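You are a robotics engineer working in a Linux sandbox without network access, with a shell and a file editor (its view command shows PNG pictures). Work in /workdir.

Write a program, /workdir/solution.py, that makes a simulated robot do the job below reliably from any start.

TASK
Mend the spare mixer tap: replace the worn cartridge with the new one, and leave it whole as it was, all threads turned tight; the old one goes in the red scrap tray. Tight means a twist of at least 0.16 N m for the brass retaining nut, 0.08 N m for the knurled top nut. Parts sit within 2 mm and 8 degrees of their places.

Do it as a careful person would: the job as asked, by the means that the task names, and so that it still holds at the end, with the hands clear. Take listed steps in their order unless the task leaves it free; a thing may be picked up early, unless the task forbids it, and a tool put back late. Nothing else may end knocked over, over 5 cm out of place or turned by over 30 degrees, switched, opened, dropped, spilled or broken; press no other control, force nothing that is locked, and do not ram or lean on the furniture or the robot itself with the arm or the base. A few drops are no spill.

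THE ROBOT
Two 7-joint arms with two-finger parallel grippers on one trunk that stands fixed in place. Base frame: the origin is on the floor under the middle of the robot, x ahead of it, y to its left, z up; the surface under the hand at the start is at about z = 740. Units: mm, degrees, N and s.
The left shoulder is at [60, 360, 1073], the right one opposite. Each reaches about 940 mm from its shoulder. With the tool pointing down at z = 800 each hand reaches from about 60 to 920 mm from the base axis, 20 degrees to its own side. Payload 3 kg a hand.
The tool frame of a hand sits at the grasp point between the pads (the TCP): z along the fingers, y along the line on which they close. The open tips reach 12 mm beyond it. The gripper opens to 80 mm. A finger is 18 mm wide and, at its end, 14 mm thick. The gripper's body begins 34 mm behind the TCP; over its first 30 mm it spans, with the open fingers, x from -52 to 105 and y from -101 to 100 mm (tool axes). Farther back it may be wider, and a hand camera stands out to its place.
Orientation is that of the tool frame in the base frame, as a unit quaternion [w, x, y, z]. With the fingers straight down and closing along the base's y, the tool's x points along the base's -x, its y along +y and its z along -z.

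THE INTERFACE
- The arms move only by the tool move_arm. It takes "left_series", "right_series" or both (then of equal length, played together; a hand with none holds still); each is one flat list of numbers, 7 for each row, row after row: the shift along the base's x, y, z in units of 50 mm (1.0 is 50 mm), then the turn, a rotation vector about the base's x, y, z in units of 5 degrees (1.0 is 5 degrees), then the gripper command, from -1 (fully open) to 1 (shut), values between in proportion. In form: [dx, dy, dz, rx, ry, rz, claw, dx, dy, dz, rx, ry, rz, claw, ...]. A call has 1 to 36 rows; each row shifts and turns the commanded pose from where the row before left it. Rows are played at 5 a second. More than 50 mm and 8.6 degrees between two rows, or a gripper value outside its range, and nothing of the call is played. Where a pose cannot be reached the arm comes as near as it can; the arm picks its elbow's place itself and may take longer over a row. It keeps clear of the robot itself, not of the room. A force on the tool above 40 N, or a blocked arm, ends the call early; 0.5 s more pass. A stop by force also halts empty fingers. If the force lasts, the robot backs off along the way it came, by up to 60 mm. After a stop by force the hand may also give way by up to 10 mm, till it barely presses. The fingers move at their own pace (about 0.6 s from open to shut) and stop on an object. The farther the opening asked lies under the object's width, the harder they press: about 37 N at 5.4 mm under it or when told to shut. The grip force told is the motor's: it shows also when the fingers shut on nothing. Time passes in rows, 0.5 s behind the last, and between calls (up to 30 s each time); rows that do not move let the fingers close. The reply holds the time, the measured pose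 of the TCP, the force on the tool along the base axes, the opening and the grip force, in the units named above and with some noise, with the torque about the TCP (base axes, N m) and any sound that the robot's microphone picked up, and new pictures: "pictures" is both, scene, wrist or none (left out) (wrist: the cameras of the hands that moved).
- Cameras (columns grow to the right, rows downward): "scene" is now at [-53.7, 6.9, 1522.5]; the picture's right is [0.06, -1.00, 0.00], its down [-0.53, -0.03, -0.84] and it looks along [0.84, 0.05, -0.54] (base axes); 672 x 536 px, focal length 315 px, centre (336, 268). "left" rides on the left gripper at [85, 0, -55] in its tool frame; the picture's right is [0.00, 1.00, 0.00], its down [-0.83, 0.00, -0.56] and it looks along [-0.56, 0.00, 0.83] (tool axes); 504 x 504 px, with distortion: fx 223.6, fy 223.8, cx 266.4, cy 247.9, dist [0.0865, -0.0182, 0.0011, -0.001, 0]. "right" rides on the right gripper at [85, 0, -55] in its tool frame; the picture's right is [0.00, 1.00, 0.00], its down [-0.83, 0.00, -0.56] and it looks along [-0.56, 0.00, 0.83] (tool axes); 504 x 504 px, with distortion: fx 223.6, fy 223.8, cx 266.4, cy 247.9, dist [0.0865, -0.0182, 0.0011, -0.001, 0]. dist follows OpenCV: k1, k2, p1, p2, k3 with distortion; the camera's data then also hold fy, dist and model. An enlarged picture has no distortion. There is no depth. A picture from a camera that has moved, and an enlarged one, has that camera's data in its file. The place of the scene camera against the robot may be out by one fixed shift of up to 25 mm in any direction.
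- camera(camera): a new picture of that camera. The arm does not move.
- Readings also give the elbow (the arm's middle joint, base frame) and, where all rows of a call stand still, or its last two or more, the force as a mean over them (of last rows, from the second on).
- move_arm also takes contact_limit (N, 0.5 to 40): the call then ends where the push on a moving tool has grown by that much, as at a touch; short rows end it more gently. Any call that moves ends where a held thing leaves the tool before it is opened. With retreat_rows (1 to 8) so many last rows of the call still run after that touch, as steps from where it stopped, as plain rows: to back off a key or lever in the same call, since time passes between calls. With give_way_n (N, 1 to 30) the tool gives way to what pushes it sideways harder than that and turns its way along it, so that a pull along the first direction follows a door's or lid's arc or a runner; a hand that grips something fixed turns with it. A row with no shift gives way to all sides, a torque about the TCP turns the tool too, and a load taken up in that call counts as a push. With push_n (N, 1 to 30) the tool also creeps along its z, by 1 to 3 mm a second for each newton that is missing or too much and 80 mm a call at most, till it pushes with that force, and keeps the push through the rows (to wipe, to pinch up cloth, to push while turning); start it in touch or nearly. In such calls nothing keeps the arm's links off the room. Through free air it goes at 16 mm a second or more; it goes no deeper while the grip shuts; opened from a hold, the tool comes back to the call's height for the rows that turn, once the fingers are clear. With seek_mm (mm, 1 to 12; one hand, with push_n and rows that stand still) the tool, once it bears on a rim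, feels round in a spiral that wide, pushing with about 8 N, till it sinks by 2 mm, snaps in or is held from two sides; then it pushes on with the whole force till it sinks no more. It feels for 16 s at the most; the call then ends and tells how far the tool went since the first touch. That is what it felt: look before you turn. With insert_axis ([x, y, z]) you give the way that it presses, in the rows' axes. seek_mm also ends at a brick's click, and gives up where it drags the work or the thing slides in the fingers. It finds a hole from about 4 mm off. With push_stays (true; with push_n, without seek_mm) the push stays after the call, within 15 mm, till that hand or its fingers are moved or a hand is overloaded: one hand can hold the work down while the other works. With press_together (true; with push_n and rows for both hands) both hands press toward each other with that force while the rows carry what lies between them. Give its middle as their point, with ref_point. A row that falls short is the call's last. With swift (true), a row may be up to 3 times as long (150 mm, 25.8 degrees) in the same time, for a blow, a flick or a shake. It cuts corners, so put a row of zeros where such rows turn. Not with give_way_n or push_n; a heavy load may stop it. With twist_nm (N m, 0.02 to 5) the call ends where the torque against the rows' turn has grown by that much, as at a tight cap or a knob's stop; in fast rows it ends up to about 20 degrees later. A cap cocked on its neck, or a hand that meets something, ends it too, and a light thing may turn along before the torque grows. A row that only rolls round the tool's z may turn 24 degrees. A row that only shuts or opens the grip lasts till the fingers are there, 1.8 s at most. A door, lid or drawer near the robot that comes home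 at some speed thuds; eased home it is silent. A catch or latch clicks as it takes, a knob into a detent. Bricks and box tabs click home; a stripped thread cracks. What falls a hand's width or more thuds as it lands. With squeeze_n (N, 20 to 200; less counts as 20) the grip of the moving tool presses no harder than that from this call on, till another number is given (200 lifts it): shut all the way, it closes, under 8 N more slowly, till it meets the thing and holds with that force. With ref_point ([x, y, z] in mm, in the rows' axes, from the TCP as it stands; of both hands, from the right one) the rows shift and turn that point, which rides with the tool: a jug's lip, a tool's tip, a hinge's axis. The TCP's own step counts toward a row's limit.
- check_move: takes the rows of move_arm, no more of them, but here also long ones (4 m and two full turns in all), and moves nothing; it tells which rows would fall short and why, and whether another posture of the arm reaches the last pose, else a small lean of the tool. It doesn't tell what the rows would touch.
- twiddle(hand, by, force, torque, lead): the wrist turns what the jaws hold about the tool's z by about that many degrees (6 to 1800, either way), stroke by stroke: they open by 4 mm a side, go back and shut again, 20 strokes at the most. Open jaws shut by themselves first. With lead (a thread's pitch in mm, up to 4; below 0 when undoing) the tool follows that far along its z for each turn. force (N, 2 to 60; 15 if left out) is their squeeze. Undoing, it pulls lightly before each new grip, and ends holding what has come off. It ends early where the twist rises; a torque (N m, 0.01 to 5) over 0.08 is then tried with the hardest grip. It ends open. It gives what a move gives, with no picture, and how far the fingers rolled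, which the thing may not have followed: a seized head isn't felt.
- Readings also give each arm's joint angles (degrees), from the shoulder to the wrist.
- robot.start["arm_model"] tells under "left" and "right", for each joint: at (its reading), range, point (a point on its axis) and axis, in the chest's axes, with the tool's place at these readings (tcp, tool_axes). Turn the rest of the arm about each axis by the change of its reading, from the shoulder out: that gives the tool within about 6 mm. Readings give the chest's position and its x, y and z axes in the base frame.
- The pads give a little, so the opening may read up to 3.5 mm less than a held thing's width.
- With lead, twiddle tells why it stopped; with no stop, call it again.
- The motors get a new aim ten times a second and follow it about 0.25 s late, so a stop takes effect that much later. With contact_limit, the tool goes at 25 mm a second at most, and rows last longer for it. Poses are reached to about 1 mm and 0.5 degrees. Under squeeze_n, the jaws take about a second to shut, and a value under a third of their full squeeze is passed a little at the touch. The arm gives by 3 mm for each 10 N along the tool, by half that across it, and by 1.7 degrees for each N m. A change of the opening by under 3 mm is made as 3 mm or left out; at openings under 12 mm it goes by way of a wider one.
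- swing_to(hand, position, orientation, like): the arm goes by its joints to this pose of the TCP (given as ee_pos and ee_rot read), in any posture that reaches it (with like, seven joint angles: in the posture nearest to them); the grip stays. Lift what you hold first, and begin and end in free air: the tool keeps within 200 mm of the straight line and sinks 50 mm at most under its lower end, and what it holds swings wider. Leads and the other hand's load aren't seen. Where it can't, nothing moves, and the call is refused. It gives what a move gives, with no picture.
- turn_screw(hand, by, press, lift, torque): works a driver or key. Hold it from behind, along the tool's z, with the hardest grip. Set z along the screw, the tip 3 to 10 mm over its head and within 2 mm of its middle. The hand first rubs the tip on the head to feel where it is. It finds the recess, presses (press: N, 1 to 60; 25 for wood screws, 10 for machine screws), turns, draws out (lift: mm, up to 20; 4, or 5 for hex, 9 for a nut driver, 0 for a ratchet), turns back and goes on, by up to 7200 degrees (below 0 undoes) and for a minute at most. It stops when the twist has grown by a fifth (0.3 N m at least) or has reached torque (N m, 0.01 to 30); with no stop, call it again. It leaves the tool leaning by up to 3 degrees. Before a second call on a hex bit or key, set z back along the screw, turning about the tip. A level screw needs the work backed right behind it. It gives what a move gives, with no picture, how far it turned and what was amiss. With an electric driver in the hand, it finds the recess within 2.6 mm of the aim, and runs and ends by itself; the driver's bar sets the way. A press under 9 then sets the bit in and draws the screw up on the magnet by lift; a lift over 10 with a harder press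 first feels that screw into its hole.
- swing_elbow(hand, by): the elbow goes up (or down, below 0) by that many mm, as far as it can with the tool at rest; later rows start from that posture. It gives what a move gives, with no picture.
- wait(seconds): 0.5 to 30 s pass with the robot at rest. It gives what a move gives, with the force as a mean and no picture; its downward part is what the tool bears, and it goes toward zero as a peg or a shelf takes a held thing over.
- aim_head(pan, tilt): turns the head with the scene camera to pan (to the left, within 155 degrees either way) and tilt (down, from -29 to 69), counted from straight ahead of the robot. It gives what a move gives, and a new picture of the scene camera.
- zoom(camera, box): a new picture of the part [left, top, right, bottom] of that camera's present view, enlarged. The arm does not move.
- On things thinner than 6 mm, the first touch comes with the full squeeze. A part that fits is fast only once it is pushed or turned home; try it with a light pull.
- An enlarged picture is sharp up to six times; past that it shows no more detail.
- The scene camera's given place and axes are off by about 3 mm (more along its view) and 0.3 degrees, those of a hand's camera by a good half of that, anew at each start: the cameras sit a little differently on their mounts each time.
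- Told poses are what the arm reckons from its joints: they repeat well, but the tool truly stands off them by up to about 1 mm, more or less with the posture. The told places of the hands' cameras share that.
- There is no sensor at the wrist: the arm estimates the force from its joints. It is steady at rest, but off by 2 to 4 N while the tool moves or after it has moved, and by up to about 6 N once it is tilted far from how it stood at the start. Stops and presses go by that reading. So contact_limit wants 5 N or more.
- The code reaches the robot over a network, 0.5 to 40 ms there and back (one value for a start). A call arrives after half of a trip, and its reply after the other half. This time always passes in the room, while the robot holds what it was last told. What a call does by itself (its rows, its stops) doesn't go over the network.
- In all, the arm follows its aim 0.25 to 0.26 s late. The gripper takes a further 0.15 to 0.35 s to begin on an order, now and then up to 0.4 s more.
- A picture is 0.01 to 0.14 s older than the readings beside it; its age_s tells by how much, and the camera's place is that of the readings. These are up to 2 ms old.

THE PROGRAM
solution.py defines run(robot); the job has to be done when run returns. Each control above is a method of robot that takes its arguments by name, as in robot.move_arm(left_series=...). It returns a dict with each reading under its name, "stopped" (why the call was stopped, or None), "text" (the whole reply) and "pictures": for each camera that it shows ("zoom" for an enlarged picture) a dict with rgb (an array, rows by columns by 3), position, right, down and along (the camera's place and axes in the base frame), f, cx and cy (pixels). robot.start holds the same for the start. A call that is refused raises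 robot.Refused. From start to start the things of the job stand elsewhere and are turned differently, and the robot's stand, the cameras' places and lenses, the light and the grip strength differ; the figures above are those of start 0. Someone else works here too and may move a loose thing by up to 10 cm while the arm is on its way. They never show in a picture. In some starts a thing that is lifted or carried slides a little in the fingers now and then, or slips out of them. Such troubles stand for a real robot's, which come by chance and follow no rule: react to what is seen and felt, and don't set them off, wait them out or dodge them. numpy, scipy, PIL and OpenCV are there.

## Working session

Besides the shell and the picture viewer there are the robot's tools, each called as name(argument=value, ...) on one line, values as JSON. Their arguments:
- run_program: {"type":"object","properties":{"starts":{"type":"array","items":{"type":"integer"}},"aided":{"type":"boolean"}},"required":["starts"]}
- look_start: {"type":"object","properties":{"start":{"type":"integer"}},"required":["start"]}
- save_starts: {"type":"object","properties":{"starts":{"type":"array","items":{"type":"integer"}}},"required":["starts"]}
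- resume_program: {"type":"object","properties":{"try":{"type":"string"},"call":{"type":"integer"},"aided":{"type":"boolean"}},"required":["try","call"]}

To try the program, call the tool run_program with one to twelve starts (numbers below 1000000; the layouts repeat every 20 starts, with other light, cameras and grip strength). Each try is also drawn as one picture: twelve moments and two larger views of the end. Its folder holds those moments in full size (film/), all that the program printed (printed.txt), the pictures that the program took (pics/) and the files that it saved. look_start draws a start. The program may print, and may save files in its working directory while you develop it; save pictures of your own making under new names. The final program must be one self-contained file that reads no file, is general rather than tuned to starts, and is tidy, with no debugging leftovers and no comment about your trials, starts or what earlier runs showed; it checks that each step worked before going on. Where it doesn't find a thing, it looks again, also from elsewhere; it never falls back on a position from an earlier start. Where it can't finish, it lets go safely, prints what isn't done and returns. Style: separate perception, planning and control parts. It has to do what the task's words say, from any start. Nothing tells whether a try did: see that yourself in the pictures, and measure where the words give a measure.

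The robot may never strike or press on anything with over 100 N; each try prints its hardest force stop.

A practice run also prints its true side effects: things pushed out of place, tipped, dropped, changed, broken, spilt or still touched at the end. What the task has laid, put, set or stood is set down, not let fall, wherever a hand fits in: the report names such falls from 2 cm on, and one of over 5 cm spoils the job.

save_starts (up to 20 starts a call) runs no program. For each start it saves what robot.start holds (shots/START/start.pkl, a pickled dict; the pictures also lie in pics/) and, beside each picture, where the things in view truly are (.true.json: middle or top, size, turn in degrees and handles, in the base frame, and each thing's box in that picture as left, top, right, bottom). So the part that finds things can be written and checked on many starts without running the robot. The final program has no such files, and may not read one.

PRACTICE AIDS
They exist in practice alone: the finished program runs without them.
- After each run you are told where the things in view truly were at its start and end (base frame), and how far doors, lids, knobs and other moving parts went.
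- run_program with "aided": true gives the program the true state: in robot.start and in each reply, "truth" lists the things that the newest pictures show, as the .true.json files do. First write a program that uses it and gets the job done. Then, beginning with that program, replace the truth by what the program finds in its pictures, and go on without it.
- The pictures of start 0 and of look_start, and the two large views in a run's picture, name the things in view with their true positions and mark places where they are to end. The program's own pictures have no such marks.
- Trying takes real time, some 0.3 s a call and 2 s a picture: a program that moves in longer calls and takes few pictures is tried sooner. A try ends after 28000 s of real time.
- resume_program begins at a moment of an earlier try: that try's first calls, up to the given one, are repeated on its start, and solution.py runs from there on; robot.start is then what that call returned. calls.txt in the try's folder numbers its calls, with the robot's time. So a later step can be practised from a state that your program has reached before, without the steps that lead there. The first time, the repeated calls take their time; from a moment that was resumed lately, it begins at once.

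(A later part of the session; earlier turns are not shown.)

```bash
cd /workdir && cat src/60_plan.py src/70_arm.py
```

```text
# ======================================================================== planning: the room that things take

TABLE_GUESS = 740.0


def sheet(x, y, z, spacing=8.0):
    return np.array(list(itertools.product(steps(x, spacing), steps(y, spacing), [z])))


def tube(radius, low, high):
    return Shape(6.0).rings(*[(radius, z) for z in np.linspace(low, high, 16)]).points


def rim(x, y, z):
    return Shape(4.0).loop((x, y, z), (-x, y, z), (-x, -y, z), (x, -y, z)).points


TAP_POINTS = np.vstack([sheet(*PLATE, PLATE_TOP), tube(24, PLATE_TOP, TAP_RIM), SPOUT(tube(12, 26, 108))])
LEAFLET_POINTS = (Pose(LEAFLET * X, turn(Y, -55)) @ Pose(160 * X))(sheet(160, 200, 0, 14))


@dataclass
class Bench:
    """What is known of the things on the table. A part that is carried is in none of the tables."""
    tap: Pose = None
    tray: Pose = None
    holder: Pose = None
    fitted: dict = field(default_factory=lambda: dict(ASSEMBLED))     # part -> pose in the tap's frame
    loose: dict = field(default_factory=dict)       # part -> pose in the base frame
    lost: dict = field(default_factory=dict)        # part -> where it was last
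    strays: set = field(default_factory=set)        # loose parts that were lost and have just been found
    taken: list = field(default_factory=list)       # places where something unknown was in the way
    overviews: list = field(default_factory=list)

    @property
    def table(self):
        return self.tap.p[2] if self.tap else TABLE_GUESS

    def forget(self, part):
        for table in (self.fitted, self.loose, self.lost):
            table.pop(part, None)

    def lose(self, part, place):
        self.forget(part)
        self.lost[part] = place

    def in_tray(self, part, margin=0.0):
        room = np.add((72, 56, 50), margin)
        return part in self.loose and (np.abs(self.tray.inverse()(self.loose[part](part.centroid))) < room).all()

    def is_in_the_way(self, part):
        return self.in_tray(part, 40) or level_distance(self.loose[part].p, self.tap.p) < 130

    def points(self, without=None):
        """Points on the outside of everything that stands on the table."""
        poses = {**{part: self.tap @ pose for part, pose in self.fitted.items()}, **self.loose}
        return np.vstack([self.tap(TAP_POINTS), self.tap(LEAFLET_POINTS), self.tray(TRAY_SHAPE.points),
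                          self.holder.at_height(self.table)(rim(54, 69, 18)),
                          *(pose(part.shape.points[::3]) for part, pose in poses.items() if part is not without)])

    def heights(self, points, margin):
        """For each point, the top of the highest thing within `margin` of it as seen from above."""
        def cells(places):
            return tuple(np.clip(places[:, :2] / 4 + (0, 250), 0, 499).astype(int).T)
        things, relief = self.points(), np.full((500, 500), self.table)
        np.maximum.at(relief, cells(things), things[:, 2])
        return cv2.dilate(relief, cv2.getStructuringElement(cv2.MORPH_ELLIPSE, (margin // 4 * 2 + 1,) * 2))[cells(points)]

    def expected_changes(self):
        """Sets of points on the parts where they stood at first, and where they have been put since."""
        first = [(part, self.tap @ pose) for part, pose in ASSEMBLED.items()] + [(NEW, self.holder)]
        return [pose(part.shape.points) for part, pose in (*first, *self.loose.items())]


def hand_boxes(opening):
    """The fingers, the gripper's body, its camera and the wrist, in the tool's frame."""
    return np.array([*finger_boxes(opening), ((-24, 24), (-101, 101), (-90, -34)), ((-52, 0), (-30, 30), (-90, -45)),
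                     ((0, 109), (-22, 22), (-90, -60)), ((-55, 55), (-55, 55), (-280, -90))])


@functools.cache
def hand_points(opening):
    shape = Shape(8.0)
    for box in hand_boxes(opening):
        shape.box(*box)
    return shape.points


def hull(arm):
    points = hand_points(round(arm.width))
    return np.vstack([points, arm.load_pose(arm.load.shape.points[::5])]) if arm.load else points


def has_room(tool, opening, things, floor):
    """Whether the hand can come straight along its axis to this pose. The fingertips may go down to the floor."""
    points, boxes = hand_points(opening), hand_boxes(opening)
    if (tool(points)[:, 2] < floor + np.where(points[:, 2] > 0, -1.5, 3)).any():
        return False
    low, high = boxes[..., 0] - (1.5, 2.5, np.inf), np.minimum(boxes[..., 1] + (1.5, 2.5, 2.5), (np.inf, np.inf, FINGER_TIPS - 1.5))
    local = tool.inverse()(things)[:, None]
    return not ((local > low) & (local < high)).all(-1).any()


# ======================================================================== planning: paths and viewpoints

WRIST, REACH = -210 * Z, 797.0      # the wrist in the tool's frame, and how far it gets from the shoulder
OVER_TAP = 204.0                    # height of the TCP over the tap's foot at which every held part clears the tap
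HOVER = 28.0


def bearing(arm, point):
    return float(np.degrees(np.arctan2(*(point - arm.shoulder)[1::-1])))


def heading(tool):
    """The hand's yaw, counted within the range that the wrist has."""
    return wrap(tool.yaw + 50) - 50


def overreach(arm, pose):
    return max(0.0, norm(pose(WRIST) - arm.shoulder) - REACH)


def within_reach(arm, pose):
    """The pose, drawn toward the shoulder as far as need be."""
    while overreach(arm, pose):
        pose = pose.shifted(10 * unit((arm.shoulder - pose.p) * [1, 1, 0]))
    return pose


def line(start, end, step, turn_step=8.0):
    twist = twist_between(start, end)
    count = int(np.ceil(max(norm(twist[:3]) / step, norm(twist[3:]) / turn_step) - 1e-3))
    return [moved(start, twist * (k + 1) / count) for k in range(count)]


def way_out(bench, arm, pose):
    """A leaning hand's pose, drawn back till nothing stands over it. A load is kept low meanwhile."""
    if pose.tilt > 170:
        return pose
    back = unit(-pose.R[:, 2] * (1, 1, 0.25 if arm.load else 1))
    points = pose(hull(arm)) + np.outer(np.arange(0, 130, 10), back)[:, None]
    covered = (points[..., 2] < bench.heights(np.vstack(points), 4).reshape(len(points), -1)).any(1)
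    return pose.shifted(10 * np.argmin([*covered[:-1], False]) * back)


def plan_route(bench, arm, goal):
    """Corners of a path that goes out, up, over everything, and down. On a long way it allows for a part
    that stands where none is known, and a wide turn goes by way of straight ahead."""
    start, end = way_out(bench, arm, arm.aim), way_out(bench, arm, goal)
    corners = [start, end]
    if abs(heading(end) - heading(start)) > 150:
        corners.insert(1, fingers_down((start.p + end.p) / 2, (heading(start) + heading(end)) / 2))
    way = [start] + [pose for a, b in zip(corners, corners[1:]) for pose in line(a, b, 15)]
    points = np.vstack([pose.at_height(0)(hull(arm)) for pose in way])
    floor = np.maximum(bench.heights(points, 16), bench.table + NEW.height * (level_distance(start.p, end.p) > 60))
    height = 10 + (floor - points[:, 2]).max()
    return [start, *(corner.at_height(max(height, corner.p[2])) for corner in corners), end, goal]


def rest_pose(arm):
    return fingers_down([420, arm.sign * 420, 1090])


def survey_poses(arm):
    return [fingers_down([x, arm.sign * y, z], pitch=pitch) for x, y, z, pitch in
            ((660, 250, 1120, 10), (600, 420, 1100, 15), (700, 180, 1150, 25), (560, 250, 1100, 0))]


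def lookout_poses(bench, arm):
    """Poses from which an arm sees its side of the tap and of the table before it."""
    return [within_reach(arm, bench.tap @ fingers_down([x, arm.sign * y, 380], pitch=pitch))
            for x, y, pitch in ((-260, 170, -25), (-120, 200, -10))]


def close_viewpoints(bench, place):
    """Two poses from which a place is seen from either side, and from above if it is behind the tap."""
    x, y, _ = bench.tap.inverse()(place)
    return [bench.tap @ fingers_down([min(x + np.clip(x + 30, 0, 80), LEAFLET + 20), y + aside, OVER_TAP + 10])
            for aside in (60, -60)]


def places_to_search(bench, sightings, last):
    """Where a lost part may lie: where the pictures have changed most, and then where they show little."""
    places = []
    while sightings and len(places) < 4:
        groups = [[s for s in sightings if level_distance(s[1], place) < 45] for _, place in sightings]
        weights, members = zip(*max(groups, key=lambda group: sum(weight ** 2 for weight, _ in group)))
        places.append(np.average(members, 0, np.square(weights)))
        sightings = [s for s in sightings if not any(s[1] is member for member in members)]
    hidden = [last, bench.holder.p, *(pose.p for pose in bench.loose.values()), *bench.tap(45 * np.array([X, -X, Y, -Y]))]
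    hidden.sort(key=lambda place: level_distance(place, last))
    return places + [np.r_[place[:2], bench.table + 35] for place in hidden[:4]]


# ======================================================================== planning: grips and resting places

STEEPEST = 55.0      # the hand's greatest pitch when it puts something down


@dataclass
class Grip:
    """A tool pose for taking a part that stands at `target`, and the jaws' opening on the way there."""
    part: Part
    target: Pose
    tool: Pose
    opening: float

    def standoff(self, gap):
        """The tool pose straight behind the grip from which the fingertips are `gap` short of the part."""
        points = self.tool.inverse()(self.target(self.part.shape.points))
        return self.tool @ Pose((points[np.abs(points[:, 0]) < 30, 2].min() - FINGER_TIPS - gap) * Z)


def grip_on(part, target, spin=0.0, lean=0.0, depth=None, slack=20.0):
    """A grip across the part's waist, which lies `depth` beyond the TCP. Without these figures: the working grip."""
    depth = part.grip - part.waist if depth is None else depth
    return Grip(part, target, target @ fingers_down(part.waist * Z, spin, lean) @ Pose(-depth * Z), part.width + slack)


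def grip_angles(load_pose):
    """The spin and the lean of the grip in which a part is held."""
    return load_pose.inverse().yaw, float(np.degrees(np.arctan2(-load_pose.R[0, 2], -load_pose.R[2, 2])))


def rest_pitch(part, lean):
    """The hand's pitch at which a part held at this lean stands upright, or else lies on its side or its head."""
    if part in (WORN, NEW):
        return lean - 90 * np.sign(lean) * (abs(lean) > (45 if part is WORN else STEEPEST + 10))
    return wrap(lean, 180) if abs(lean) > 100 else lean


def stagger(part):
    """The angle between the closing lines of two hands that hold a part from either end."""
    return min(90.0, 2 * np.degrees(np.arctan2(18, part.width)) + 24)


def fitting_yaw(part, spin):
    """The hand's yaw against the tap's at which a part held with this spin goes on."""
    return wrap(spin + 20, part.period) - 20 if part.period else 0.0


def has_working_grip(arm):
    part, (spin, lean) = arm.load, grip_angles(arm.load_pose)
    across, _, along = arm.load_pose(part.grip * Z)
    return (arm.load_seen and abs(arm.width - part.width) < 2.5 and abs(lean) < 7 and abs(across) < 4 and -2.5 < along < 4
            and fitting_yaw(part, spin) <= 70)


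def can_hand_over(arm):
    spin, lean = grip_angles(arm.load_pose)
    return arm.load_seen and abs(lean) > 160 and (arm.load is not LEVER or abs(wrap(spin + stagger(LEVER) / 2, 180)) < 10)


def grip_cost(bench, part, spin, lean, pitch):
    """How ill a grip suits, where one is wanted that puts the part down at `pitch`; infinite if it cannot work."""
    target, inverted = bench.loose[part], abs(lean) > 100
    tool = target @ fingers_down(0 * Z, spin, lean)
    if (tool.tilt < 105 or abs(tool.R[2, 1]) > 0.5 or (inverted and part in (WORN, NEW))
            or (part is LEVER and abs(wrap(spin, 180)) > 36)):
        return np.inf
    misfit = wrap(spin + inverted * (part is LEVER) * stagger(part) / 2, part.flats)
    awkward = min(30, abs(wrap(spin + 180 * inverted, part.period)) / 2) if part.period else 0
    return (abs(rest_pitch(part, lean) - pitch) + 80 * (part is not WORN and rest_pitch(part, lean) != lean)
            + 0.3 * max(0, wrap(lean, 180) - 35) + (180 - tool.tilt) ** 2 / 70 + 200 * abs(tool.R[2, 1])
            + 300 * abs(misfit) / part.flats + awkward + 0.1 * abs(heading(tool) - bench.tap.yaw))


def plan_grips(bench, arms, part, pitch=0.0):
    """Arms, preferred in the given order, with unlike grips on a loose part that there is room for; the best first."""
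    target, offered = bench.loose[part], []
    things = np.vstack([bench.points(without=part), target(part.shape.points[::3])])
    floor = min(bench.table + TRAY_FLOOR * bench.in_tray(part), target(part.shape.points)[:, 2].min())
    ways = [(grip_cost(bench, part, *angles, pitch), *angles) for angles in itertools.product(range(-180, 180, 5), repeat=2)]
    options = sorted((cost + 40 * rank + 12 * shallow + 30 * tight, rank, spin, lean, depth, slack)
                     for cost, spin, lean in ways if cost < np.inf for rank in range(len(arms))
                     for shallow, depth in enumerate((4, 7, 10) if lean else (None,)) for tight, slack in enumerate((20, 10)))
    for _, rank, *figures in options:
        arm, grip = arms[rank], grip_on(part, target, *figures)
        if (-180 < heading(grip.tool) - bearing(arm, target.p) < 95 and not overreach(arm, grip.tool)
                and all(other is not arm or norm(rotvec(tool.R @ grip.tool.R.T)) > 18 for other, tool in offered)
                and has_room(grip.tool, grip.opening, things, floor)):
            offered.append((arm, grip.tool))
            yield arm, grip


def plan_rest(bench, arm, place):
    """Tool poses that put the load down at a place, as squarely as the bulk of the hand allows; the best first."""
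    part, held = arm.load, arm.load_pose
    wanted = np.clip(rest_pitch(part, grip_angles(held)[1]), -STEEPEST, STEEPEST)
    if abs(wanted) < 20:
        yaws = [bench.tap.yaw, bearing(arm, place)]
    else:
        inward = -90 * arm.sign * np.sign(wanted)
        yaws = [inward, inward / 2, bearing(arm, place), -inward]
    things = bench.points()
    for pitch, yaw in itertools.product(np.linspace(wanted, 0, 12), yaws):
        tool = fingers_down(0 * Z, yaw, pitch)
        tool = tool.shifted(place - np.r_[tool(held(part.middle))[:2], tool(held(part.shape.points))[:, 2].min()])
        if not pitch or (has_room(tool.shifted(2 * Z), round(arm.width), things, place[2]) and not overreach(arm, tool)):
            yield tool


def plan_fitting(bench, arm):
    """The held part's pose on the tap, and the tool pose for that. At full stretch the hand does not lean back."""
    part, held, (spin, lean) = arm.load, arm.load_pose, grip_angles(arm.load_pose)
    spindle = wrap(bench.fitted[NEW].yaw, 90) if part is LEVER else 0.0
    seat = upright(part.seat * Z, fitting_yaw(part, spin) - spin + spindle / 2)
    tool = bench.tap @ seat @ held.inverse()
    if overreach(arm, tool) and tool.R[0, 2] < 0:
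        tool = fingers_down(bench.tap(seat.p) - fingers_down(0 * Z, tool.yaw)(held.p), tool.yaw)
    return seat, tool


def plan_handover(bench, giver):
    """Where two hands meet face to face, so that a part that is held by its foot is taken by its top."""
    meeting = Pose([440, 0, bench.table + 290], turn(X, 90 * giver.sign) @ turn(Y, 180))
    taking = grip_on(giver.load, giver.load_pose, grip_angles(giver.load_pose)[0] + stagger(giver.load)).tool
    offers = [meeting @ upright(0 * Z, half_turn) @ taking.inverse() for half_turn in (0, 180)]
    return max(offers, key=lambda offer: offer.R[2, 0]), meeting


def free_spot(bench, arms, room):
    """A bare place in front of the tap that these arms reach, with `room` round it and nothing under the way there."""
    reference = bench.tap(-170 * X)
    overviews = [view for view in bench.overviews if view.shows(reference)]
    things = KDTree(np.vstack([bench.points(), *bench.taken, *bench.lost.values()])[:, :2])
    underway = KDTree([bench.tap(-100 * X)[:2], *(pose.p[:2] for pose in bench.loose.values())])

    def cost(spot):
        crowding = room - things.query(spot[:2])[0]
        passing = 50 - underway.query(np.linspace(bench.tap.p, spot, 30)[:, :2])[0].min()
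        stretch = max(level_distance(arm.shoulder, spot) for arm in arms)
        return (level_distance(spot, bench.tap.p) + 0.3 * stretch + 10 * max(0, stretch - REACH + 60)
                + 20 * max(0, crowding) + 3 * max(0, passing)
                + 1500 * min([clutter(view, spot, reference) for view in overviews], default=0))
    return min((bench.tap([x, y, 0]) for x in range(-200, -320, -30) for y in steps(330, 15)), key=cost)


def plan_scrapping(bench, arms):
    """The arm, the place in the tray and the hand's pitch for the worn cartridge; a leaning hand reaches farther."""
    for pitch, share, arm in itertools.product((0, 30), (0, 1), arms):
        place = bench.tray(share * np.sign(bench.tray.inverse()(arm.shoulder)) * [25, 12, 0] + TRAY_FLOOR * Z)
        if not overreach(arm, fingers_down(place + WORN.grip * Z + 10 * X, bearing(arm, place), pitch)):
            return arm, place, pitch
    raise Trouble("the scrap tray is out of reach")


def split_turn(total, longest):
    """Wrist strokes that add up to `total`, each a multiple of 60 degrees so that flats are met again."""
    sixths = int(np.ceil(total / 60))
    return [60 * len(share) for share in np.array_split(range(sixths), int(np.ceil(sixths / (longest // 60))))]


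# ======================================================================== control

FULL_SQUEEZE = 200
GIVE = 0.7           # mm that the aim has to lead the tool for each newton
HEX_TORQUE, KNURL_TORQUE, LOOSENING_TORQUE = 0.5, 0.12, 0.9
USUAL_POSTURE = [0, -12, 0, 130, 0, 60, 0]
MOST_ROWS = 36


def helix(start, degrees, rise=0.0, step=23.0):
    """Rolls round the tool's axis, anticlockwise as seen from behind the hand if positive.
    The rise comes in steps that are large enough for the arm to follow."""
    shares, back = np.linspace(0, 1, int(np.ceil(abs(degrees) / step)) + 1)[1:], -start.R[:, 2]
    return [moved(start, np.r_[back * 0.2 * round(5 * rise * share), back * degrees * share]) for share in shares]


class Arm:
    """One arm. Rows are steps of the commanded pose, so that is tracked beside the readings."""

    def __init__(self, robot, side):
        self.robot, self.side, self.reply = robot, side, robot.start
        model = robot.start["arm_model"][side]
        self.shoulder = robot.start["chest position"] + np.array(model["point"][0]) @ robot.start["chest axes"]
        self.sign, self.wrist_range = np.sign(self.shoulder[1]), model["range"][-1]
        self.aim, self.opening, self.at_rest = self.pose, FULL_OPENING, True
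        self.free_place, self.free_wrist = self.aim.p, self.wrist
        self.load, self.load_pose, self.load_seen, self.fell_short = None, None, False, False

    def reading(self, name):
        return self.reply[f"{self.side}_{name}"]

    @property
    def pose(self):
        return Pose(self.reading("ee_pos"), Rotation.from_quat(np.roll(self.reading("ee_rot"), -1)).as_matrix())

    @property
    def width(self):
        return self.reading("width")

    @property
    def push(self):
        return self.reading("ft_force")[2]

    @property
    def wrist(self):
        return self.reading("joint angles")[-1]

    @property
    def roll_room(self):
        """How far the wrist can still roll anticlockwise and clockwise."""
        return self.wrist_range[1] - 12 - self.wrist, self.wrist - self.wrist_range[0] - 12

    @property
    def contorted(self):
        angles = self.reading("joint angles")
        return self.fell_short or abs(angles[0]) > 70 or abs(angles[2]) > 55

    def _series(self, plan):
        """The rows for a list of poses and jaw openings, with the aim and the opening at which they end."""
        rows, aim, opening = [], self.aim, self.opening
        for entry in plan:
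            goal, opening = (entry, opening) if isinstance(entry, Pose) else (aim, entry)
            rows += [*twist_between(aim, goal) / (50, 50, 50, 5, 5, 5), 1 - 2 * opening / FULL_OPENING]
            aim = goal
        return {f"{self.side}_series": [float(x) for x in rows]}, aim, opening

    def reaches(self, corners):
        try:
            return "fall short" not in self.robot.check_move(**self._series(corners)[0])["text"]
        except self.robot.Refused:
            return False

    def play(self, plan, **options):
        """Run through poses and jaw openings; tells whether a limit among the options ended that early."""
        for first in range(0, len(plan), MOST_ROWS):
            series, aim, opening = self._series(plan[first:first + MOST_ROWS])
            self.reply = self.robot.move_arm(**series, **options)
            stopped, short = self.reply["stopped"], "out of reach" in self.reply["text"]
            self.aim, self.opening, self.at_rest = self.pose if stopped or short else aim, opening, False
            self.check_hold()
            if stopped and ("asked" in stopped or ("contact_limit" in options and "force" in stopped)):
                return True
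            if short:
                self.fell_short = True
                raise OutOfReach(f"the {self.side} arm fell short of its goal")
            if stopped:
                raise Trouble(f"the {self.side} arm was {stopped}")
        return False

    def check_hold(self):
        """Make sure that shut jaws still hold their load."""
        if self.load and not self.opening:
            if self.reading("grip_force") < 10:
                self.reply = self.robot.move_arm(**self._series([0.0])[0])
            if self.width < 3:
                part, self.load = self.load, None
                raise Lost(part, self.pose.p, "slipped out of the fingers")

    def settle(self):
        """Let the arm come to rest in free air, and bring the tracked aim in line with the reading."""
        if not self.at_rest:
            self.reply, self.at_rest = self.robot.wait(seconds=0.5), True
            error = twist_between(self.aim, self.pose)
            self.aim = moved(self.aim, error * (1.0 if np.abs(error).max() > 1.2 else 0.4))
            self.check_hold()

    def swing(self, pose):
        """Go by the joints to a pose high in free air, ending in the usual posture."""
        orientation = np.roll(Rotation.from_matrix(pose.R).as_quat(), 1).tolist()
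        with suppress(self.robot.Refused):
            self.reply = self.robot.swing_to(hand=self.side, position=pose.p.tolist(), orientation=orientation, like=USUAL_POSTURE)
        self.aim, self.at_rest, self.fell_short = self.pose, False, False
        self.free_place, self.free_wrist = self.aim.p, self.wrist

    def go(self, *corners, opening=None):
        """Move through free air."""
        plan, start = [] if opening in (None, self.opening) else [opening], self.aim
        for corner in corners:
            plan, start = plan + line(start, corner, 30 if self.load else 48), corner
        try:
            self.play(plan)
        finally:
            self.free_place, self.free_wrist = self.aim.p, self.wrist

    def withdraw(self):
        """Let go, and draw the hand back to where it last stood in free air."""
        self.load = None
        clear = Pose(self.free_place, self.aim.R)
        self.play([min(FULL_OPENING, self.width + 16), *line(self.aim, clear, 25), *helix(clear, self.free_wrist - self.wrist)])

    def feel(self, goal, limit, step=4.0):
        """Go slowly to the goal; tells whether a push of `limit` stopped the hand on the way.
        The push counts from the start of a call, so the whole way has to fit into one."""
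        step = max(step, norm(goal.p - self.aim.p) / MOST_ROWS)
        return self.play(line(self.aim, goal, step, turn_step=3.0), contact_limit=limit)

    def press(self, goal, force):
        """Push down onto the goal, step by step, till the push has reached `force`. The arm gives mostly
        at the shoulder, so the aim leads on a slant that keeps the tool itself on the vertical."""
        out, z, relief = goal.p - self.shoulder, self.aim.p[2], min(0.0, self.push)
        slant = out * (1, 1, 0) * out[2] / (out[:2] @ out[:2])
        while self.push - relief < force and z > goal.p[2] - GIVE * force - 4:
            step = np.clip(GIVE * (force + relief - self.push), 1.0, 2.5)
            z -= step
            self.play([goal.at_height(z).shifted(max(0.0, self.pose.p[2] - z - step / 2) * slant)])

    def wiggle(self):
        """Circle and roll to and fro a little, keeping the push."""
        self.play([moved(self.aim, np.sin(a) * np.array([1.2 * np.cos(3 * a), 1.2 * np.sin(3 * a), 0, 0, 0, 10]))
                   for a in np.linspace(0, 2 * np.pi, 30)])

    def roll(self, degrees, rise=0.0, step=23.0, **options):
        return self.play(helix(self.aim, degrees, rise, step), **options)

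    def grasp(self, grip):
        """Slide the open fingers over a part from straight behind the grip, and shut them."""
        part = grip.part
        self.go(grip.standoff(8), opening=grip.opening)
        self.settle()
        if self.feel(grip.tool, 10) and norm(self.pose.p - grip.tool.p) > 3:
            raise Trouble(f"the fingers met something on the way to the {part.name}")
        self.play([0.0], squeeze_n=FULL_SQUEEZE)
        if not -2.5 < self.width - part.width < 11:
            raise Trouble(f"the fingers shut to {self.width:.1f} mm, which is not the {part.name}")
        self.load, self.load_pose, self.load_seen = part, self.pose.inverse() @ grip.target, True

    def regrip(self, degrees, place=None):
        """Open, roll the wrist, and shut again on the same nut; if a place is given, stand upright there."""
        start = self.aim if place is None else fingers_down(place, self.aim.yaw)
        self.play([self.load.width + 13, *line(self.aim, start, 10), *helix(start, degrees), 0.0], squeeze_n=FULL_SQUEEZE)
        if abs(self.width - self.load.width) > 2.5:
            raise Trouble(f"the fingers did not find the {self.load.name} again")

    def twiddle(self, degrees, torque):
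        """Turn the nut on between light fingers; gives how far they rolled till the twist rose, or None."""
        self.reply = self.robot.twiddle(hand=self.side, by=degrees, torque=torque, lead=self.load.pitch)
        self.aim = self.pose
        return self.reply["fingers rolled"] if self.reply["stopped"] else None

    def draw_out(self, height, limit):
        """Lift the load straight up, gently at first; tells whether it came."""
        first = self.aim.shifted(min(limit * GIVE + 6, height - self.aim.p[2]) * Z)
        return not self.play(line(self.aim, first, 1.5) + line(first, first.at_height(height), 5), contact_limit=limit)


def put_on(arm, goal):
    """Lower the held part along the tap's axis, and press it onto its seat or the start of its thread.
    A part that catches is wiggled, and so is the cartridge always, for its pins to find their holes."""
    part, home = arm.load, False
    goal = goal.shifted(part.pitch * part.turns * Z)
    arm.settle()
    if not arm.feel(goal.shifted((part.stroke + 2) * Z), 12, 3):
        for wiggle in (False, True, True):
            if wiggle:
                arm.wiggle()
            arm.press(goal, part.push)
            home = arm.pose.p[2] < goal.p[2] + part.proud + 0.5
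            if home and (wiggle or part is not NEW):
                break
        arm.play(line(arm.aim, goal.at_height(arm.pose.p[2]), 5))
    if not home:
        raise Trouble(f"the {part.name} does not go on")


def unscrew(arm, degrees, height):
    """Turn the gripped nut off its thread, which should take `degrees`, and lift it to the given height."""
    nut, angle = arm.load, 0.0
    lead, high = nut.pitch / 360, min(arm.roll_room[0], 90)
    for total in (degrees, 360, 360, 360):
        for stroke in split_turn(total, high - angle + arm.roll_room[1]):
            if arm.roll(high - angle, (high - angle) * lead, twist_nm=LOOSENING_TORQUE):
                raise Trouble(f"the {nut.name} does not turn")
            arm.regrip(-stroke)
            angle = high - stroke
        arm.roll(min(45, high) - angle, (45 - angle) * lead + 0.5, twist_nm=LOOSENING_TORQUE)
        angle, rest = min(45, high), arm.aim
        if arm.draw_out(height, 10):
            return
        arm.feel(rest, 10)
    raise Trouble(f"the {nut.name} does not come off its thread")


def screw_on(arm, seated):
    """Run the nut, which rests on its thread, down and tighten it; `seated` is the TCP's place then."""
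    nut = arm.load
    left, lead = 360.0 * nut.turns, nut.pitch / 360
    while left > 60:
        arm.regrip(arm.roll_room[0] // 60 * 60, seated + lead * left * Z)
        stroke = min(arm.roll_room[1], left - 50)
        if arm.roll(-stroke, -stroke * lead - 0.4, twist_nm=HEX_TORQUE):
            break
        left -= stroke
    if not (tighten_hexagon if nut.period else tighten_knurl)(arm, seated):
        raise Trouble(f"the {nut.name} does not get tight")


def tighten_hexagon(arm, seated):
    """Turn slowly till the twist has risen, and make sure that it does so again at once."""
    for _ in range(5):
        if arm.roll_room[1] < 130:
            arm.regrip(arm.roll_room[0] // 60 * 60, seated)
        if arm.roll(40 - arm.roll_room[1], -0.4, 8, twist_nm=HEX_TORQUE) and arm.roll(-30, 0, 3, twist_nm=HEX_TORQUE):
            return True
    return False


def tighten_knurl(arm, seated):
    """Turn till the twist rises at once, then on with the hardest grip, which slips at twice the twist asked."""
    for _ in range(5):
        rolled = arm.twiddle(400, KNURL_TORQUE)
        arm.regrip(min(arm.roll_room[0], 120), seated)
        if rolled is not None and rolled < 30:
            arm.roll(-60, 0, 8)
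            return True
    return False
```

```bash
cd /workdir && cat src/80_job.py
```

```text
# ======================================================================== the job

TRIES = 14
LOOK_OPENING = 66.0


class Job:
    def __init__(self, robot):
        self.robot, self.bench = robot, Bench()
        self.arms = [Arm(robot, side) for side in ("left", "right")]        # the one that works on the tap comes first
        self.eyes = {arm: Eye(robot, arm) for arm in self.arms}
        self.lookouts = []                  # arms and poses, each with its picture of the table as it was at first
        self.misses = Counter()             # part -> how often in a row it could not be picked up

    def other(self, arm):
        return self.arms[arm is self.arms[0]]

    def rest(self, arm):
        pose = rest_pose(arm)
        if norm(arm.aim.p - pose.p) > 20:
            with suppress(OutOfReach):
                arm.go(*plan_route(self.bench, arm, pose))
        if arm.contorted:
            arm.swing(pose)

    def get_ready(self, arm):
        """Have the other arm out of the way, and this one in a posture that leaves its joints room."""
        self.rest(self.other(arm))
        if arm.contorted:
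            self.rest(arm)

    def travel(self, arm, goal):
        self.get_ready(arm)
        arm.go(*plan_route(self.bench, arm, goal), opening=None if arm.load else LOOK_OPENING)

    def can_travel(self, arm, goal, then):
        self.get_ready(arm)
        return arm.reaches([*plan_route(self.bench, arm, goal), then])

    # ---------------------------------------------------------------- looking

    def survey(self):
        """Calibrate the cameras, and find the tap, the new cartridge and the scrap tray."""
        bench, uncalibrated = self.bench, set(self.arms)
        for poses in zip(*map(survey_poses, self.arms)):
            views = {}
            for arm, pose in zip(self.arms, poses):
                arm.go(pose)
                if arm in uncalibrated and self.eyes[arm].calibrate():
                    uncalibrated.remove(arm)
                views[arm] = self.eyes[arm].look(pose.at_height(bench.table).p + 60 * X, 330)
            bench.overviews += views.values()
            bench.tap = bench.tap or spot_tap(views.values(), bench.fitted, bench.table)
            for arm, view in views.items():
                bench.tray = bench.tray or spot_tray(self.eyes[arm], view, bench.table)
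                bench.holder = bench.holder or spot_spare(self.eyes[arm], view, bench.table)
            if bench.tap and bench.tray and bench.holder and not uncalibrated:
                bench.loose[NEW] = bench.holder
                self.arms.sort(key=lambda arm: level_distance(arm.shoulder, bench.tap.p))
                return
        raise Trouble("the tap, the new cartridge or the scrap tray is not to be seen")

    def look_out(self, arm, pose):
        self.travel(arm, pose)
        return self.eyes[arm].look(pose(70 * Z), 600)

    def note_table(self):
        """Take pictures of the table while nothing has been moved yet."""
        self.lookouts = [(arm, pose, self.look_out(arm, pose))
                         for arm in self.arms[::-1] for pose in lookout_poses(self.bench, arm)]
        self.bench.overviews += [view for *_, view in self.lookouts]

    def find_tap(self):
        """Hover over the tap and measure where it stands. Sightings that agree are averaged."""
        arm, bench = self.arms[0], self.bench
        for aside in (0, 0, 30, -30):
            self.travel(arm, within_reach(arm, bench.tap @ fingers_down([0, aside, OVER_TAP])))
            seen = measure_stand(self.eyes[arm], bench.fitted, bench.tap)
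            if seen:
                change = twist_between(bench.tap, seen)
                bench.tap = moved(bench.tap, change / 4) if norm(change) < 2.2 else seen
                if norm(change) < 15:
                    return
        raise Trouble("the tap is not to be seen")

    def inspect(self, part):
        """Measure the topmost part on the tap; gives its pose, or None if it is not there."""
        self.find_tap()
        bench, view = self.bench, self.eyes[self.arms[0]].look(self.bench.tap(150 * Z), 40)
        bench.tap = measure_neck(view, bench.fitted, bench.tap)
        pose = measure_fitted(view, part, bench.fitted, bench.tap)
        if pose:
            bench.forget(part)
            bench.fitted[part] = bench.tap.inverse() @ pose
        return pose

    def measure(self, arm, part, just_found=False):
        """Measure a loose part from where the hand is."""
        known = self.bench.loose[part]
        pose = measure_loose(self.close_view(arm, known(part.middle), part.radius + 18, part), part, known)
        if not (pose or just_found):
            raise Lost(part, known.p, "is not where it was")
        self.bench.loose[part] = pose or known

    def close_view(self, arm, place, radius, part):
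        """A picture in which to look for a part on the table, with allowance for what the other things hide."""
        bench, view = self.bench, self.eyes[arm].look(place, radius)
        others = [(other.shape, pose) for other, pose in bench.loose.items() if other is not part]
        view.erase(TRAY_SHAPE, bench.tray)
        for shape, pose in ((tap_shape(bench.fitted, True), bench.tap), *others):
            if level_distance(pose.p, place) < radius + 110:
                view.erase(shape, pose)
                view.blocker.join(shape, pose, edges=False)
        return view

    def find_tray(self, arm):
        bench, eye = self.bench, self.eyes[arm]
        for aside in (0, 60, -60):
            self.travel(arm, within_reach(arm, fingers_down(bench.tray.p + [-50, aside, OVER_TAP])))
            tray = spot_tray(eye, eye.look(bench.tray.p, 260), bench.table)
            if tray:
                bench.tray = tray
                return
        raise Trouble("the scrap tray is not to be seen")

    def examine(self, part, place):
        """The best fit of a part that may lie anyhow near a place."""
        bench, views = self.bench, []
        arm = min(self.arms, key=lambda arm: level_distance(arm.shoulder, place))
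        for viewpoint in close_viewpoints(bench, place):
            self.travel(arm, within_reach(arm, viewpoint))
            views.append(self.close_view(arm, place, 80, part))
        levels = [TRAY_FLOOR / 2, PLATE_TOP][:2 if level_distance(place, bench.tap.p) < 140 else 1]
        return fit_stray(views, part, place, np.add(bench.table, levels))

    def hunt(self, part):
        """Look for a lost part on the tap, and wherever the table no longer looks as it did at first."""
        bench, last, sightings, fit = self.bench, self.bench.lost[part], [], Fit(None, 0.0)
        if level_distance(last, bench.tap.p) < 60 and self.inspect(part):
            return
        for arm, pose, before in self.lookouts[::-1]:
            now = self.look_out(arm, pose)
            sightings += changes(before, now, bench.tap, bench.expected_changes() + self.eyes[arm].finger_corners())
        for place in places_to_search(bench, sightings, last):
            if fit.score < SURE:
                with suppress(OutOfReach):
                    fit = max(fit, self.examine(part, place), key=lambda found: found.score)
        if fit.score < FAINT:
            raise Trouble(f"the {part.name} is nowhere to be seen")
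        bench.forget(part)
        bench.loose[part] = fit.pose
        bench.strays.add(part)

    def check_load(self, arm):
        """Measure how the part sits in the fingers."""
        pose = self.eyes[arm].held_pose()
        arm.load_pose, arm.load_seen = pose or arm.load_pose, bool(pose)
        if not pose:
            arm.play([0.0])

    # ---------------------------------------------------------------- handling

    def take_off(self, part):
        arm, bench, pose = self.arms[0], self.bench, self.inspect(part)
        if not pose:
            raise Lost(part, bench.tap.p, "is not on the tap")
        rise, spin = bench.fitted[part].p[2] - part.seat, bench.tap.yaw - pose.yaw
        arm.grasp(grip_on(part, pose, spin - wrap(spin, part.period) if part.period else spin))
        if part.pitch:
            unscrew(arm, max(60, 360 * (part.turns - max(0, rise - 0.6) / part.pitch)), bench.table + OVER_TAP)
        elif not arm.draw_out(bench.table + OVER_TAP, 21):
            raise Trouble(f"the {part.name} does not come off")
        bench.forget(part)
        return arm

    def choose_grip(self, part, arms, pitch):
        """The best grip that an arm can get to. One that has failed twice makes way for the next."""
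        for arm, grip in itertools.islice(plan_grips(self.bench, arms, part, pitch), (self.misses[part] - 1) // 2 % 3, 40):
            if self.can_travel(arm, grip.standoff(20), grip.tool):
                return arm, grip
        raise Trouble(f"there is no room for a hand at the {part.name}")

    def pick_up(self, part, arms, pitch):
        bench, just_found = self.bench, part in self.bench.strays
        bench.strays.discard(part)
        self.misses[part] += 1
        arm, grip = self.choose_grip(part, arms, pitch)
        self.travel(arm, grip.standoff(20))
        self.measure(arm, part, just_found)
        arm, grip = self.choose_grip(part, [arm], pitch)
        if norm(rotvec(grip.tool.R @ arm.aim.R.T)) > 15:
            self.travel(arm, grip.standoff(20))
        arm.grasp(grip)
        if not arm.draw_out(arm.aim.p[2] + (22 if grip.tool.tilt > 160 else 6), 15):
            raise Trouble(f"the {part.name} is stuck")
        bench.forget(part)
        self.misses[part] = 0
        return arm

    def take(self, part, arm, pitch=0):
        """Take a part from where it is; gives the arm that holds it. That is this one if it can be,
        unless the part lies on its head and has to be handed over to it."""
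        for holder in self.arms:
            if holder.load is part:
                return holder
        if part in self.bench.fitted:
            return self.take_off(part)
        arms = [arm, self.other(arm)]
        return self.pick_up(part, arms[::-1] if self.bench.loose[part].tilt > 135 else arms, pitch)

    def choose_rest(self, arm, place):
        for tool in plan_rest(self.bench, arm, place):
            if self.can_travel(arm, tool.shifted(HOVER * Z), tool):
                return tool
        self.bench.taken.append(place)
        raise Trouble(f"the {arm.load.name} cannot be brought to its place")

    def set_down(self, arm, place):
        """Lower the load till it bears on its place, and let go. One that hangs askew swings level on the way."""
        part, bench = arm.load, self.bench
        self.travel(arm, self.choose_rest(arm, place).shifted(HOVER * Z))
        self.check_load(arm)
        goal = self.choose_rest(arm, place)
        if norm(rotvec(goal.R @ arm.aim.R.T)) > 8 or arm.aim.p[2] < goal.p[2] + 10:
            self.travel(arm, goal.shifted(HOVER * Z))
        if not arm.feel(goal.shifted(3 * Z), 10, 5):
            arm.feel(goal.at_height(place[2] + 4), 7, 1)
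        elif arm.load_seen and arm.pose.p[2] > goal.p[2] + 8:
            bench.taken.append(place)
            raise Trouble(f"something is in the way where the {part.name} is to stand")
        bench.loose[part] = squared(part, arm.pose @ arm.load_pose)
        arm.withdraw()

    def park(self, arm, *others):
        """Set the load down on the table, within reach of the other arms given, and be sure of how it lies."""
        part, leaning = arm.load, abs(grip_angles(arm.load_pose)[1]) > 20
        place = free_spot(self.bench, [arm, *others], 125 if leaning else 82)
        self.set_down(arm, place)
        if self.bench.loose[part].tilt > 5 or not arm.load_seen:
            self.bench.lose(part, place)
            self.hunt(part)

    def hand_over(self, giver):
        """Pass a part that was taken upside down to the other hand; gives the arm that holds it then."""
        part, taker = giver.load, self.other(giver)
        self.travel(giver, plan_handover(self.bench, giver)[0])
        self.check_load(giver)
        if not can_hand_over(giver):
            return giver
        offer, meeting = plan_handover(self.bench, giver)
        giver.go(offer)
        taker.go(meeting @ Pose(-150 * Z), meeting @ Pose(-45 * Z), opening=LOOK_OPENING)
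        giver.settle()
        expected = giver.pose @ giver.load_pose
        fit = fit_part(self.eyes[taker].look(expected(part.middle), part.radius + 18), part, expected, span=5)
        if fit.score < FAINT:
            raise Trouble(f"the {part.name} is not held out as it should be")
        taker.grasp(grip_on(part, fit.pose, (fit.pose.inverse() @ meeting).yaw))
        giver.free_place = giver.aim(-120 * Z)
        giver.withdraw()
        return taker

    def fetch(self, arm, part, pitch=0):
        """Get a part into this arm's hand, by way of the table if it lies wrong or out of that arm's reach."""
        for _ in range(5):
            holder = self.take(part, arm, pitch)
            if can_hand_over(holder):
                holder = self.hand_over(holder)
            will_do = part is WORN and abs(rest_pitch(part, grip_angles(holder.load_pose)[1]) - pitch) < 10
            if holder is arm and (will_do or (not pitch and has_working_grip(arm))):
                return
            self.park(holder, arm)
        raise Trouble(f"the {part.name} cannot be gripped as it has to be")

    # ---------------------------------------------------------------- steps

    def remove(self, part):
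        bench, arm = self.bench, self.arms[0]
        if part not in bench.loose or (part in bench.strays and bench.is_in_the_way(part)):
            self.park(self.take(part, arm), arm)

    def scrap(self, part):
        bench = self.bench
        arm, _, pitch = plan_scrapping(bench, self.arms)
        if part in bench.strays or not bench.in_tray(part):
            self.fetch(arm, part, pitch)
            self.find_tray(arm)
            self.set_down(arm, plan_scrapping(bench, [arm])[1])
        self.find_tray(arm)
        self.measure(arm, part)
        if not bench.in_tray(part):
            raise Trouble(f"the {part.name} is not in the scrap tray")

    def install(self, part):
        arm, bench = self.arms[0], self.bench
        self.fetch(arm, part)
        self.find_tap()
        self.check_load(arm)
        if not has_working_grip(arm):
            raise Trouble(f"the {part.name} has shifted in the fingers")
        seat, goal = plan_fitting(bench, arm)
        self.travel(arm, goal.at_height(arm.aim.p[2]))
        bench.fitted[part] = seat
        put_on(arm, goal)
        if part.pitch:
            screw_on(arm, bench.tap((part.seat + part.grip) * Z))
        arm.withdraw()
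        if not self.inspect(part):
            raise Lost(part, bench.tap.p, "did not stay on the tap")
        askew = part.period >= 180 and abs(wrap(bench.fitted[part].yaw, part.period)) > 6.5
        if bench.fitted[part].p[2] > part.seat + part.proud or askew:
            raise Trouble(f"the {part.name} is not home")

    def stand_clear(self):
        for arm in self.arms:
            self.rest(arm)

    # ---------------------------------------------------------------- recovery

    def free_hands(self, empty=True):
        """Bring both hands back to free air. What rests on something is let go; what does not is set down or kept."""
        bench = self.bench
        for arm in sorted(self.arms, key=lambda arm: arm.load is not None):
            if arm.load in bench.fitted and arm.draw_out(bench.table + OVER_TAP, 10):
                bench.forget(arm.load)
            if not arm.load or arm.load in (*bench.fitted, *bench.loose):
                arm.withdraw()
                continue
            self.check_load(arm)
            if empty:
                self.park(arm)

    def attempt(self, step, *arguments):
        """Do a step, recovering from what goes wrong; tells whether it worked."""
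        for retry in range(TRIES):
            try:
                if retry:
                    self.free_hands(empty=retry % 3 == 0)
                    for part in list(self.bench.lost):
                        self.hunt(part)
                step(*arguments)
                return True
            except (Trouble, self.robot.Refused) as trouble:
                print(f"Setback: {trouble}")
                if isinstance(trouble, Lost):
                    self.bench.lose(trouble.part, trouble.place)
        return False

    def give_up(self):
        for step in (self.free_hands, self.stand_clear):
            try:
                step()
            except (Trouble, self.robot.Refused) as trouble:
                print(f"While clearing the hands: {trouble}")

    def run(self):
        covers = (TOP_NUT, LEVER, DOME, BRASS_NUT)
        agenda = ([(self.remove, part) for part in covers] + [(self.scrap, WORN)]
                  + [(self.install, part) for part in (NEW, *covers[::-1])])
        if self.attempt(self.survey) and self.attempt(self.note_table):
            while agenda and self.attempt(*agenda[0]):
                del agenda[0]
            if agenda or not self.attempt(self.stand_clear):
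                self.give_up()
        undone = ", ".join(f"{step.__name__} the {part.name}" for step, part in agenda)
        print(f"Not done: {undone}." if agenda else "The tap is mended, and the worn cartridge is in the scrap tray.")


def run(robot):
    Job(robot).run()
```

```bash
cd /workdir && cat dev/e1.py && cat dev/wrap.py && cat dev/drops.py && cat lg.sh && ls runs | tail -30
```

```text
def _truth(robot,name):
    return [(t['centre'],t['yaw'],t['tilt']) for t in robot.camera(camera='left')['truth'] if name in t['name']][0]
def _run(robot):
    a=Arm(robot,'left'); a.opening=0; rng=np.random.default_rng(0)
    for i in range(24):
        p=np.array([412,173,804.]) if i>=16 else np.array([rng.uniform(360,440),rng.uniform(110,450),804])
        g=fingers_down(p,-2.5); a.go(a.aim.shifted(28*Z),g.shifted(28*Z))
        a.feel(g.shifted(3*Z),10,5); a.feel(g.shifted(-30*Z),7,1.4)
        a.withdraw(); t=_truth(robot,'new'); print(i,p[:2].round(),t)
        if t[0][2]<788: break
        a.play(line(a.aim,fingers_down([*t[0][:2],804],-2.5),10)+[0.0])

# ---- development wrapper
import pickle, time, traceback, os
np.set_printoptions(precision=2, suppress=True, linewidth=200)
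_LOG=None; _REPLAY=None; _HOOK=None
def L(*a):
    print(*a,file=_LOG); _LOG.flush()
def PS(p): return 'None' if p is None else f'{p.p} yaw {p.yaw:.1f} tilt {min(p.tilt,180-p.tilt):.1f}'
class _Robot:
    def __init__(s,r):
        s.r=r; s.Refused=r.Refused; s.n=0; s.tape=[]; s.old=[]; s.start=r.start
        if _REPLAY:
            d,n=_REPLAY; T=pickle.load(open(f'/workdir/runs/{d}/tape.pkl','rb')); s.start=T[0]; s.old=T[1:n+1]
        s.tape.append(s.start)
    def __getattr__(s,name):
        def f(**k):
            if s.old:
                nm,kk,r=s.old.pop(0); assert nm==name,(s.n,nm,name)
                if name=='zoom':
                    z=dict(r['pictures']['zoom']); z['rgb']=cv2.imdecode(z['rgb'],1); r=dict(r,pictures={'zoom':z})
            else: r=getattr(s.r,name)(**k)
            s.n+=1
            if name=='zoom':
                z=dict(r['pictures']['zoom']); z['rgb']=cv2.imencode('.png',np.asarray(z['rgb'],np.uint8))[1]; s.tape.append((name,k,dict(r,pictures={'zoom':z})))
                View.count=s.n; View.truth=r.get('truth')
                return r
            s.tape.append((name,k,r))
            if name in('check_move','camera'):
                if 'every row' not in r['text']: L(' ',s.n,name,r['text'][:200])
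                return r
            sides=[x for x in('left','right') if x+'_series' in k or k.get('hand')==x] or s.sides; s.sides=sides
            for h in sides:
                q=Pose(r[h+'_ee_pos'],Rotation.from_quat(np.roll(r[h+'_ee_rot'],-1)).as_matrix())
                extra=[l[:110] for l in r['text'].split('\n') if not l.startswith(('left_','right_','clock','chest','head pan','left joints','right joints','stops so'))]
                L(f'  {s.n} {name[:4]} {h[0]} n{len(k.get(h+"_series",[]))//7}',{a:b for a,b in k.items() if 'series' not in a and a!='seconds'} or '','t',r['clock'],PS(q),'q7',r[h+'_joint angles'][-1],'F',r[h+'_ft_force'],'Tz',r[h+'_torque'][2],'w',r[h+'_width'],'g',r[h+'_grip_force'],extra or '')
            return r
        return f
_vi=View.__init__
def _init(s,*a):
    _vi(s,*a); s.n=View.count
View.__init__=_init
_k=[0]
def _draw(view,shape,pose,text):
    im=view.rgb.copy(); p,t=view.outline(shape,pose)
    if len(p):
        P=pose(p); uv=view.project(P); d,w=view.nearest_edges(uv,view.normals(P,t@pose.R.T),2)
        for (u,v),ww in zip(uv,w): cv2.circle(im,(int(round(u)),int(round(v))),1,(0,255,0) if ww>.3 else (255,0,0),-1)
    cv2.putText(im,text,(4,498),0,.5,(0,255,255),1); _k[0]+=1
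    cv2.imwrite(f'o{view.n:03d}_{_k[0]:03d}.jpg',im[...,::-1])
_search=search
def search(views,shape,guesses,*a,**k):
    import sys
    t=time.process_time(); f=_search(views,shape,guesses,*a,**k); who=sys._getframe(1).f_code.co_name+'<'+sys._getframe(2).f_code.co_name
    L(f'    #{views[0].n} {who} score {f.score:.2f}',PS(f.pose),f'({len(guesses)} guesses {time.process_time()-t:.1f}s)')
    _draw(views[0],shape,f.pose,f'{who} {f.score:.2f}'); return f
def _trace(cls,name):
    fn=getattr(cls,name)
    def g(s,*a,**k):
        tag=name+' '+' '.join(getattr(x,'name',getattr(x,'side',getattr(x,'__name__',''))) for x in a)
        if name not in('check_load','find_tap','inspect','measure','fetch','park','choose_grip','choose_rest','take','examine'): L('>',tag)
        if _HOOK: _HOOK(s,name,a)
        try: r=fn(s,*a,**k)
        except Trouble as e: 
            if not hasattr(e,'told'): e.told=1; L('!',tag,e)
            raise
        if name=='check_load': L('   = held',a[0].load.name,a[0].load_pose.p,rotvec(turn(Y,180)@a[0].load_pose.R))
        if name=='inspect' and a[0] in s.bench.fitted: L('   = seat',a[0].name,PS(s.bench.fitted[a[0]]),'tap',PS(s.bench.tap))
        if name=='choose_grip': L('   = grip',r[0].side,PS(r[1].tool),'spin, lean',np.round(grip_angles(r[1].tool.inverse()@r[1].target)),'open',r[1].opening)
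        if name=='examine': L('   = examined',a[1],round(r.score,2),PS(r.pose),round(r.pose.tilt))
        return r
    g.__name__=name; setattr(cls,name,g)
for _n,_f in list(vars(Job).items()):
    if callable(_f) and _n not in('__init__','travel','run','other','attempt','rest','get_ready','can_travel','close_view','look_out'): _trace(Job,_n)
_put=put_on
def put_on(arm,goal):
    try: _put(arm,goal)
    finally: L('   = put',arm.pose.p-goal.p)
_run=run
def run(robot):
    global _LOG
    _LOG=open('log.txt','w'); r=_Robot(robot)
    try: _run(r)
    except Exception: e=traceback.format_exc(); L(e); print(e[-300:])
    finally: pickle.dump(r.tape,open('tape.pkl','wb'))
_rng=None; _drops=[0]; _SEED=1; _P=0.45; _MAX=4
_go=Arm.go
def _dropping(s,*corners,opening=None):
    global _rng
    if _rng is None: _rng=np.random.default_rng([_SEED,int(abs(sum(s.robot.start['pictures']['left']['position']))*100)])
    if s.load and not s.opening and level_distance(s.aim.p,corners[-1].p)>100 and _drops[0]<_MAX and _rng.random()<_P:
        plan,start=[],s.aim
        for c in corners: plan,start=plan+line(start,c,15),c
        k=_rng.integers(1,len(plan)); plan=line(s.aim,s.aim,1)+plan[:k]
        s.play(plan[:-3]); s.opening=s.width+7; s.play(plan[-3:]); s.play([s.opening]); _drops[0]+=1
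        print('DROP',s.load.name,s.pose.p); L('DROP',s.load.name,s.pose.p)
        s.free_place,s.free_wrist=s.aim.p,s.wrist
        s.play([0.0])
    return _go(s,*corners,opening=opening)
Arm.go=_dropping
def _HOOK(job,name,a):
    if name in('hunt',):
        T={t['name']:t for c in('scene','left','right') for t in job.robot.r.camera(camera=c)['truth']}
        L('   truth',[(t['centre'],t.get('yaw'),t.get('tilt')) for n,t in T.items() if a[0].name.split()[0] in n])
#!/bin/bash
# lg.sh run from to : compact log between call numbers
awk -v a=${2:-0} -v b=${3:-9999} '/^  [0-9]+ /{n=$1} /^Traceback/{exit} n>=a&&n<=b' /workdir/runs/$1/log.txt | grep -v ' wait ' | sed -E "s/stopped in row ([0-9]+) \([a-z]+ hand\): the force on the tool changed.{0,60}/STOPF \1/; s/stopped in row ([0-9]+) \([a-z]+ hand\): the torque grew.{0,70}/STOPT \1/; s/contact_limit/cl/; s/[{}']//g; s/ +/ /g; s/ move / /; s/\([0-9]+ guesses 0\.[0-9]s\)//; s/\[ /[/g" | cut -c1-${W:-230}
030_start1
031_start0
031_start2
032_start21
032_start23
032_start26
032_start27
032_start28
032_start4
032_start40
032_start42
032_start5
032_start9
033_start26
034_start26
035_start26
036_start41
036_start43
036_start44
036_start45
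036_start46
036_start47
036_start48
036_start49
036_start60
036_start62
037_start48
038_start48
039_start48
mock
```

```bash
cd /workdir && for r in 037 038 039; do echo == $r; cat runs/${r}_start48/printed.txt | cut -c1-220 | head -40; done
```

```text
== 037
[([414.0, 173.0, 790.0], -98.0, 2, [749.0, 832.0])]
[([412.0, 173.0, 790.0], -98.0, 0, [749.0, 831.0])]
[([412.0, 173.0, 790.0], -98.0, 0, [749.0, 831.0])]
[([412.0, 173.0, 790.0], -98.0, 0, [749.0, 831.0])]
[([412.0, 173.0, 790.0], -98.0, 0, [749.0, 831.0])]
[([412.0, 173.0, 790.0], -98.0, 0, [749.0, 831.0])]
[([412.0, 173.0, 790.0], -98.0, 0, [749.0, 831.0])]
[([412.0, 173.0, 790.0], -98.0, 0, [749.0, 831.0])]
[([412.0, 173.0, 790.0], -98.0, 0, [749.0, 831.0])]
== 038
1272.4
[([418.0, 172.0, 783.0], -98.0, 0, [742.0, 824.0])]
[([418.0, 173.0, 776.0], -98.0, 0, [735.0, 817.0])]
1274.9
[([423.0, 201.0, 761.0], -99.0, 46, [719.0, 802.0])]
== 039
0 [411. 202.] ([405.0, 203.0, 775.0], -98.0, 0)
```

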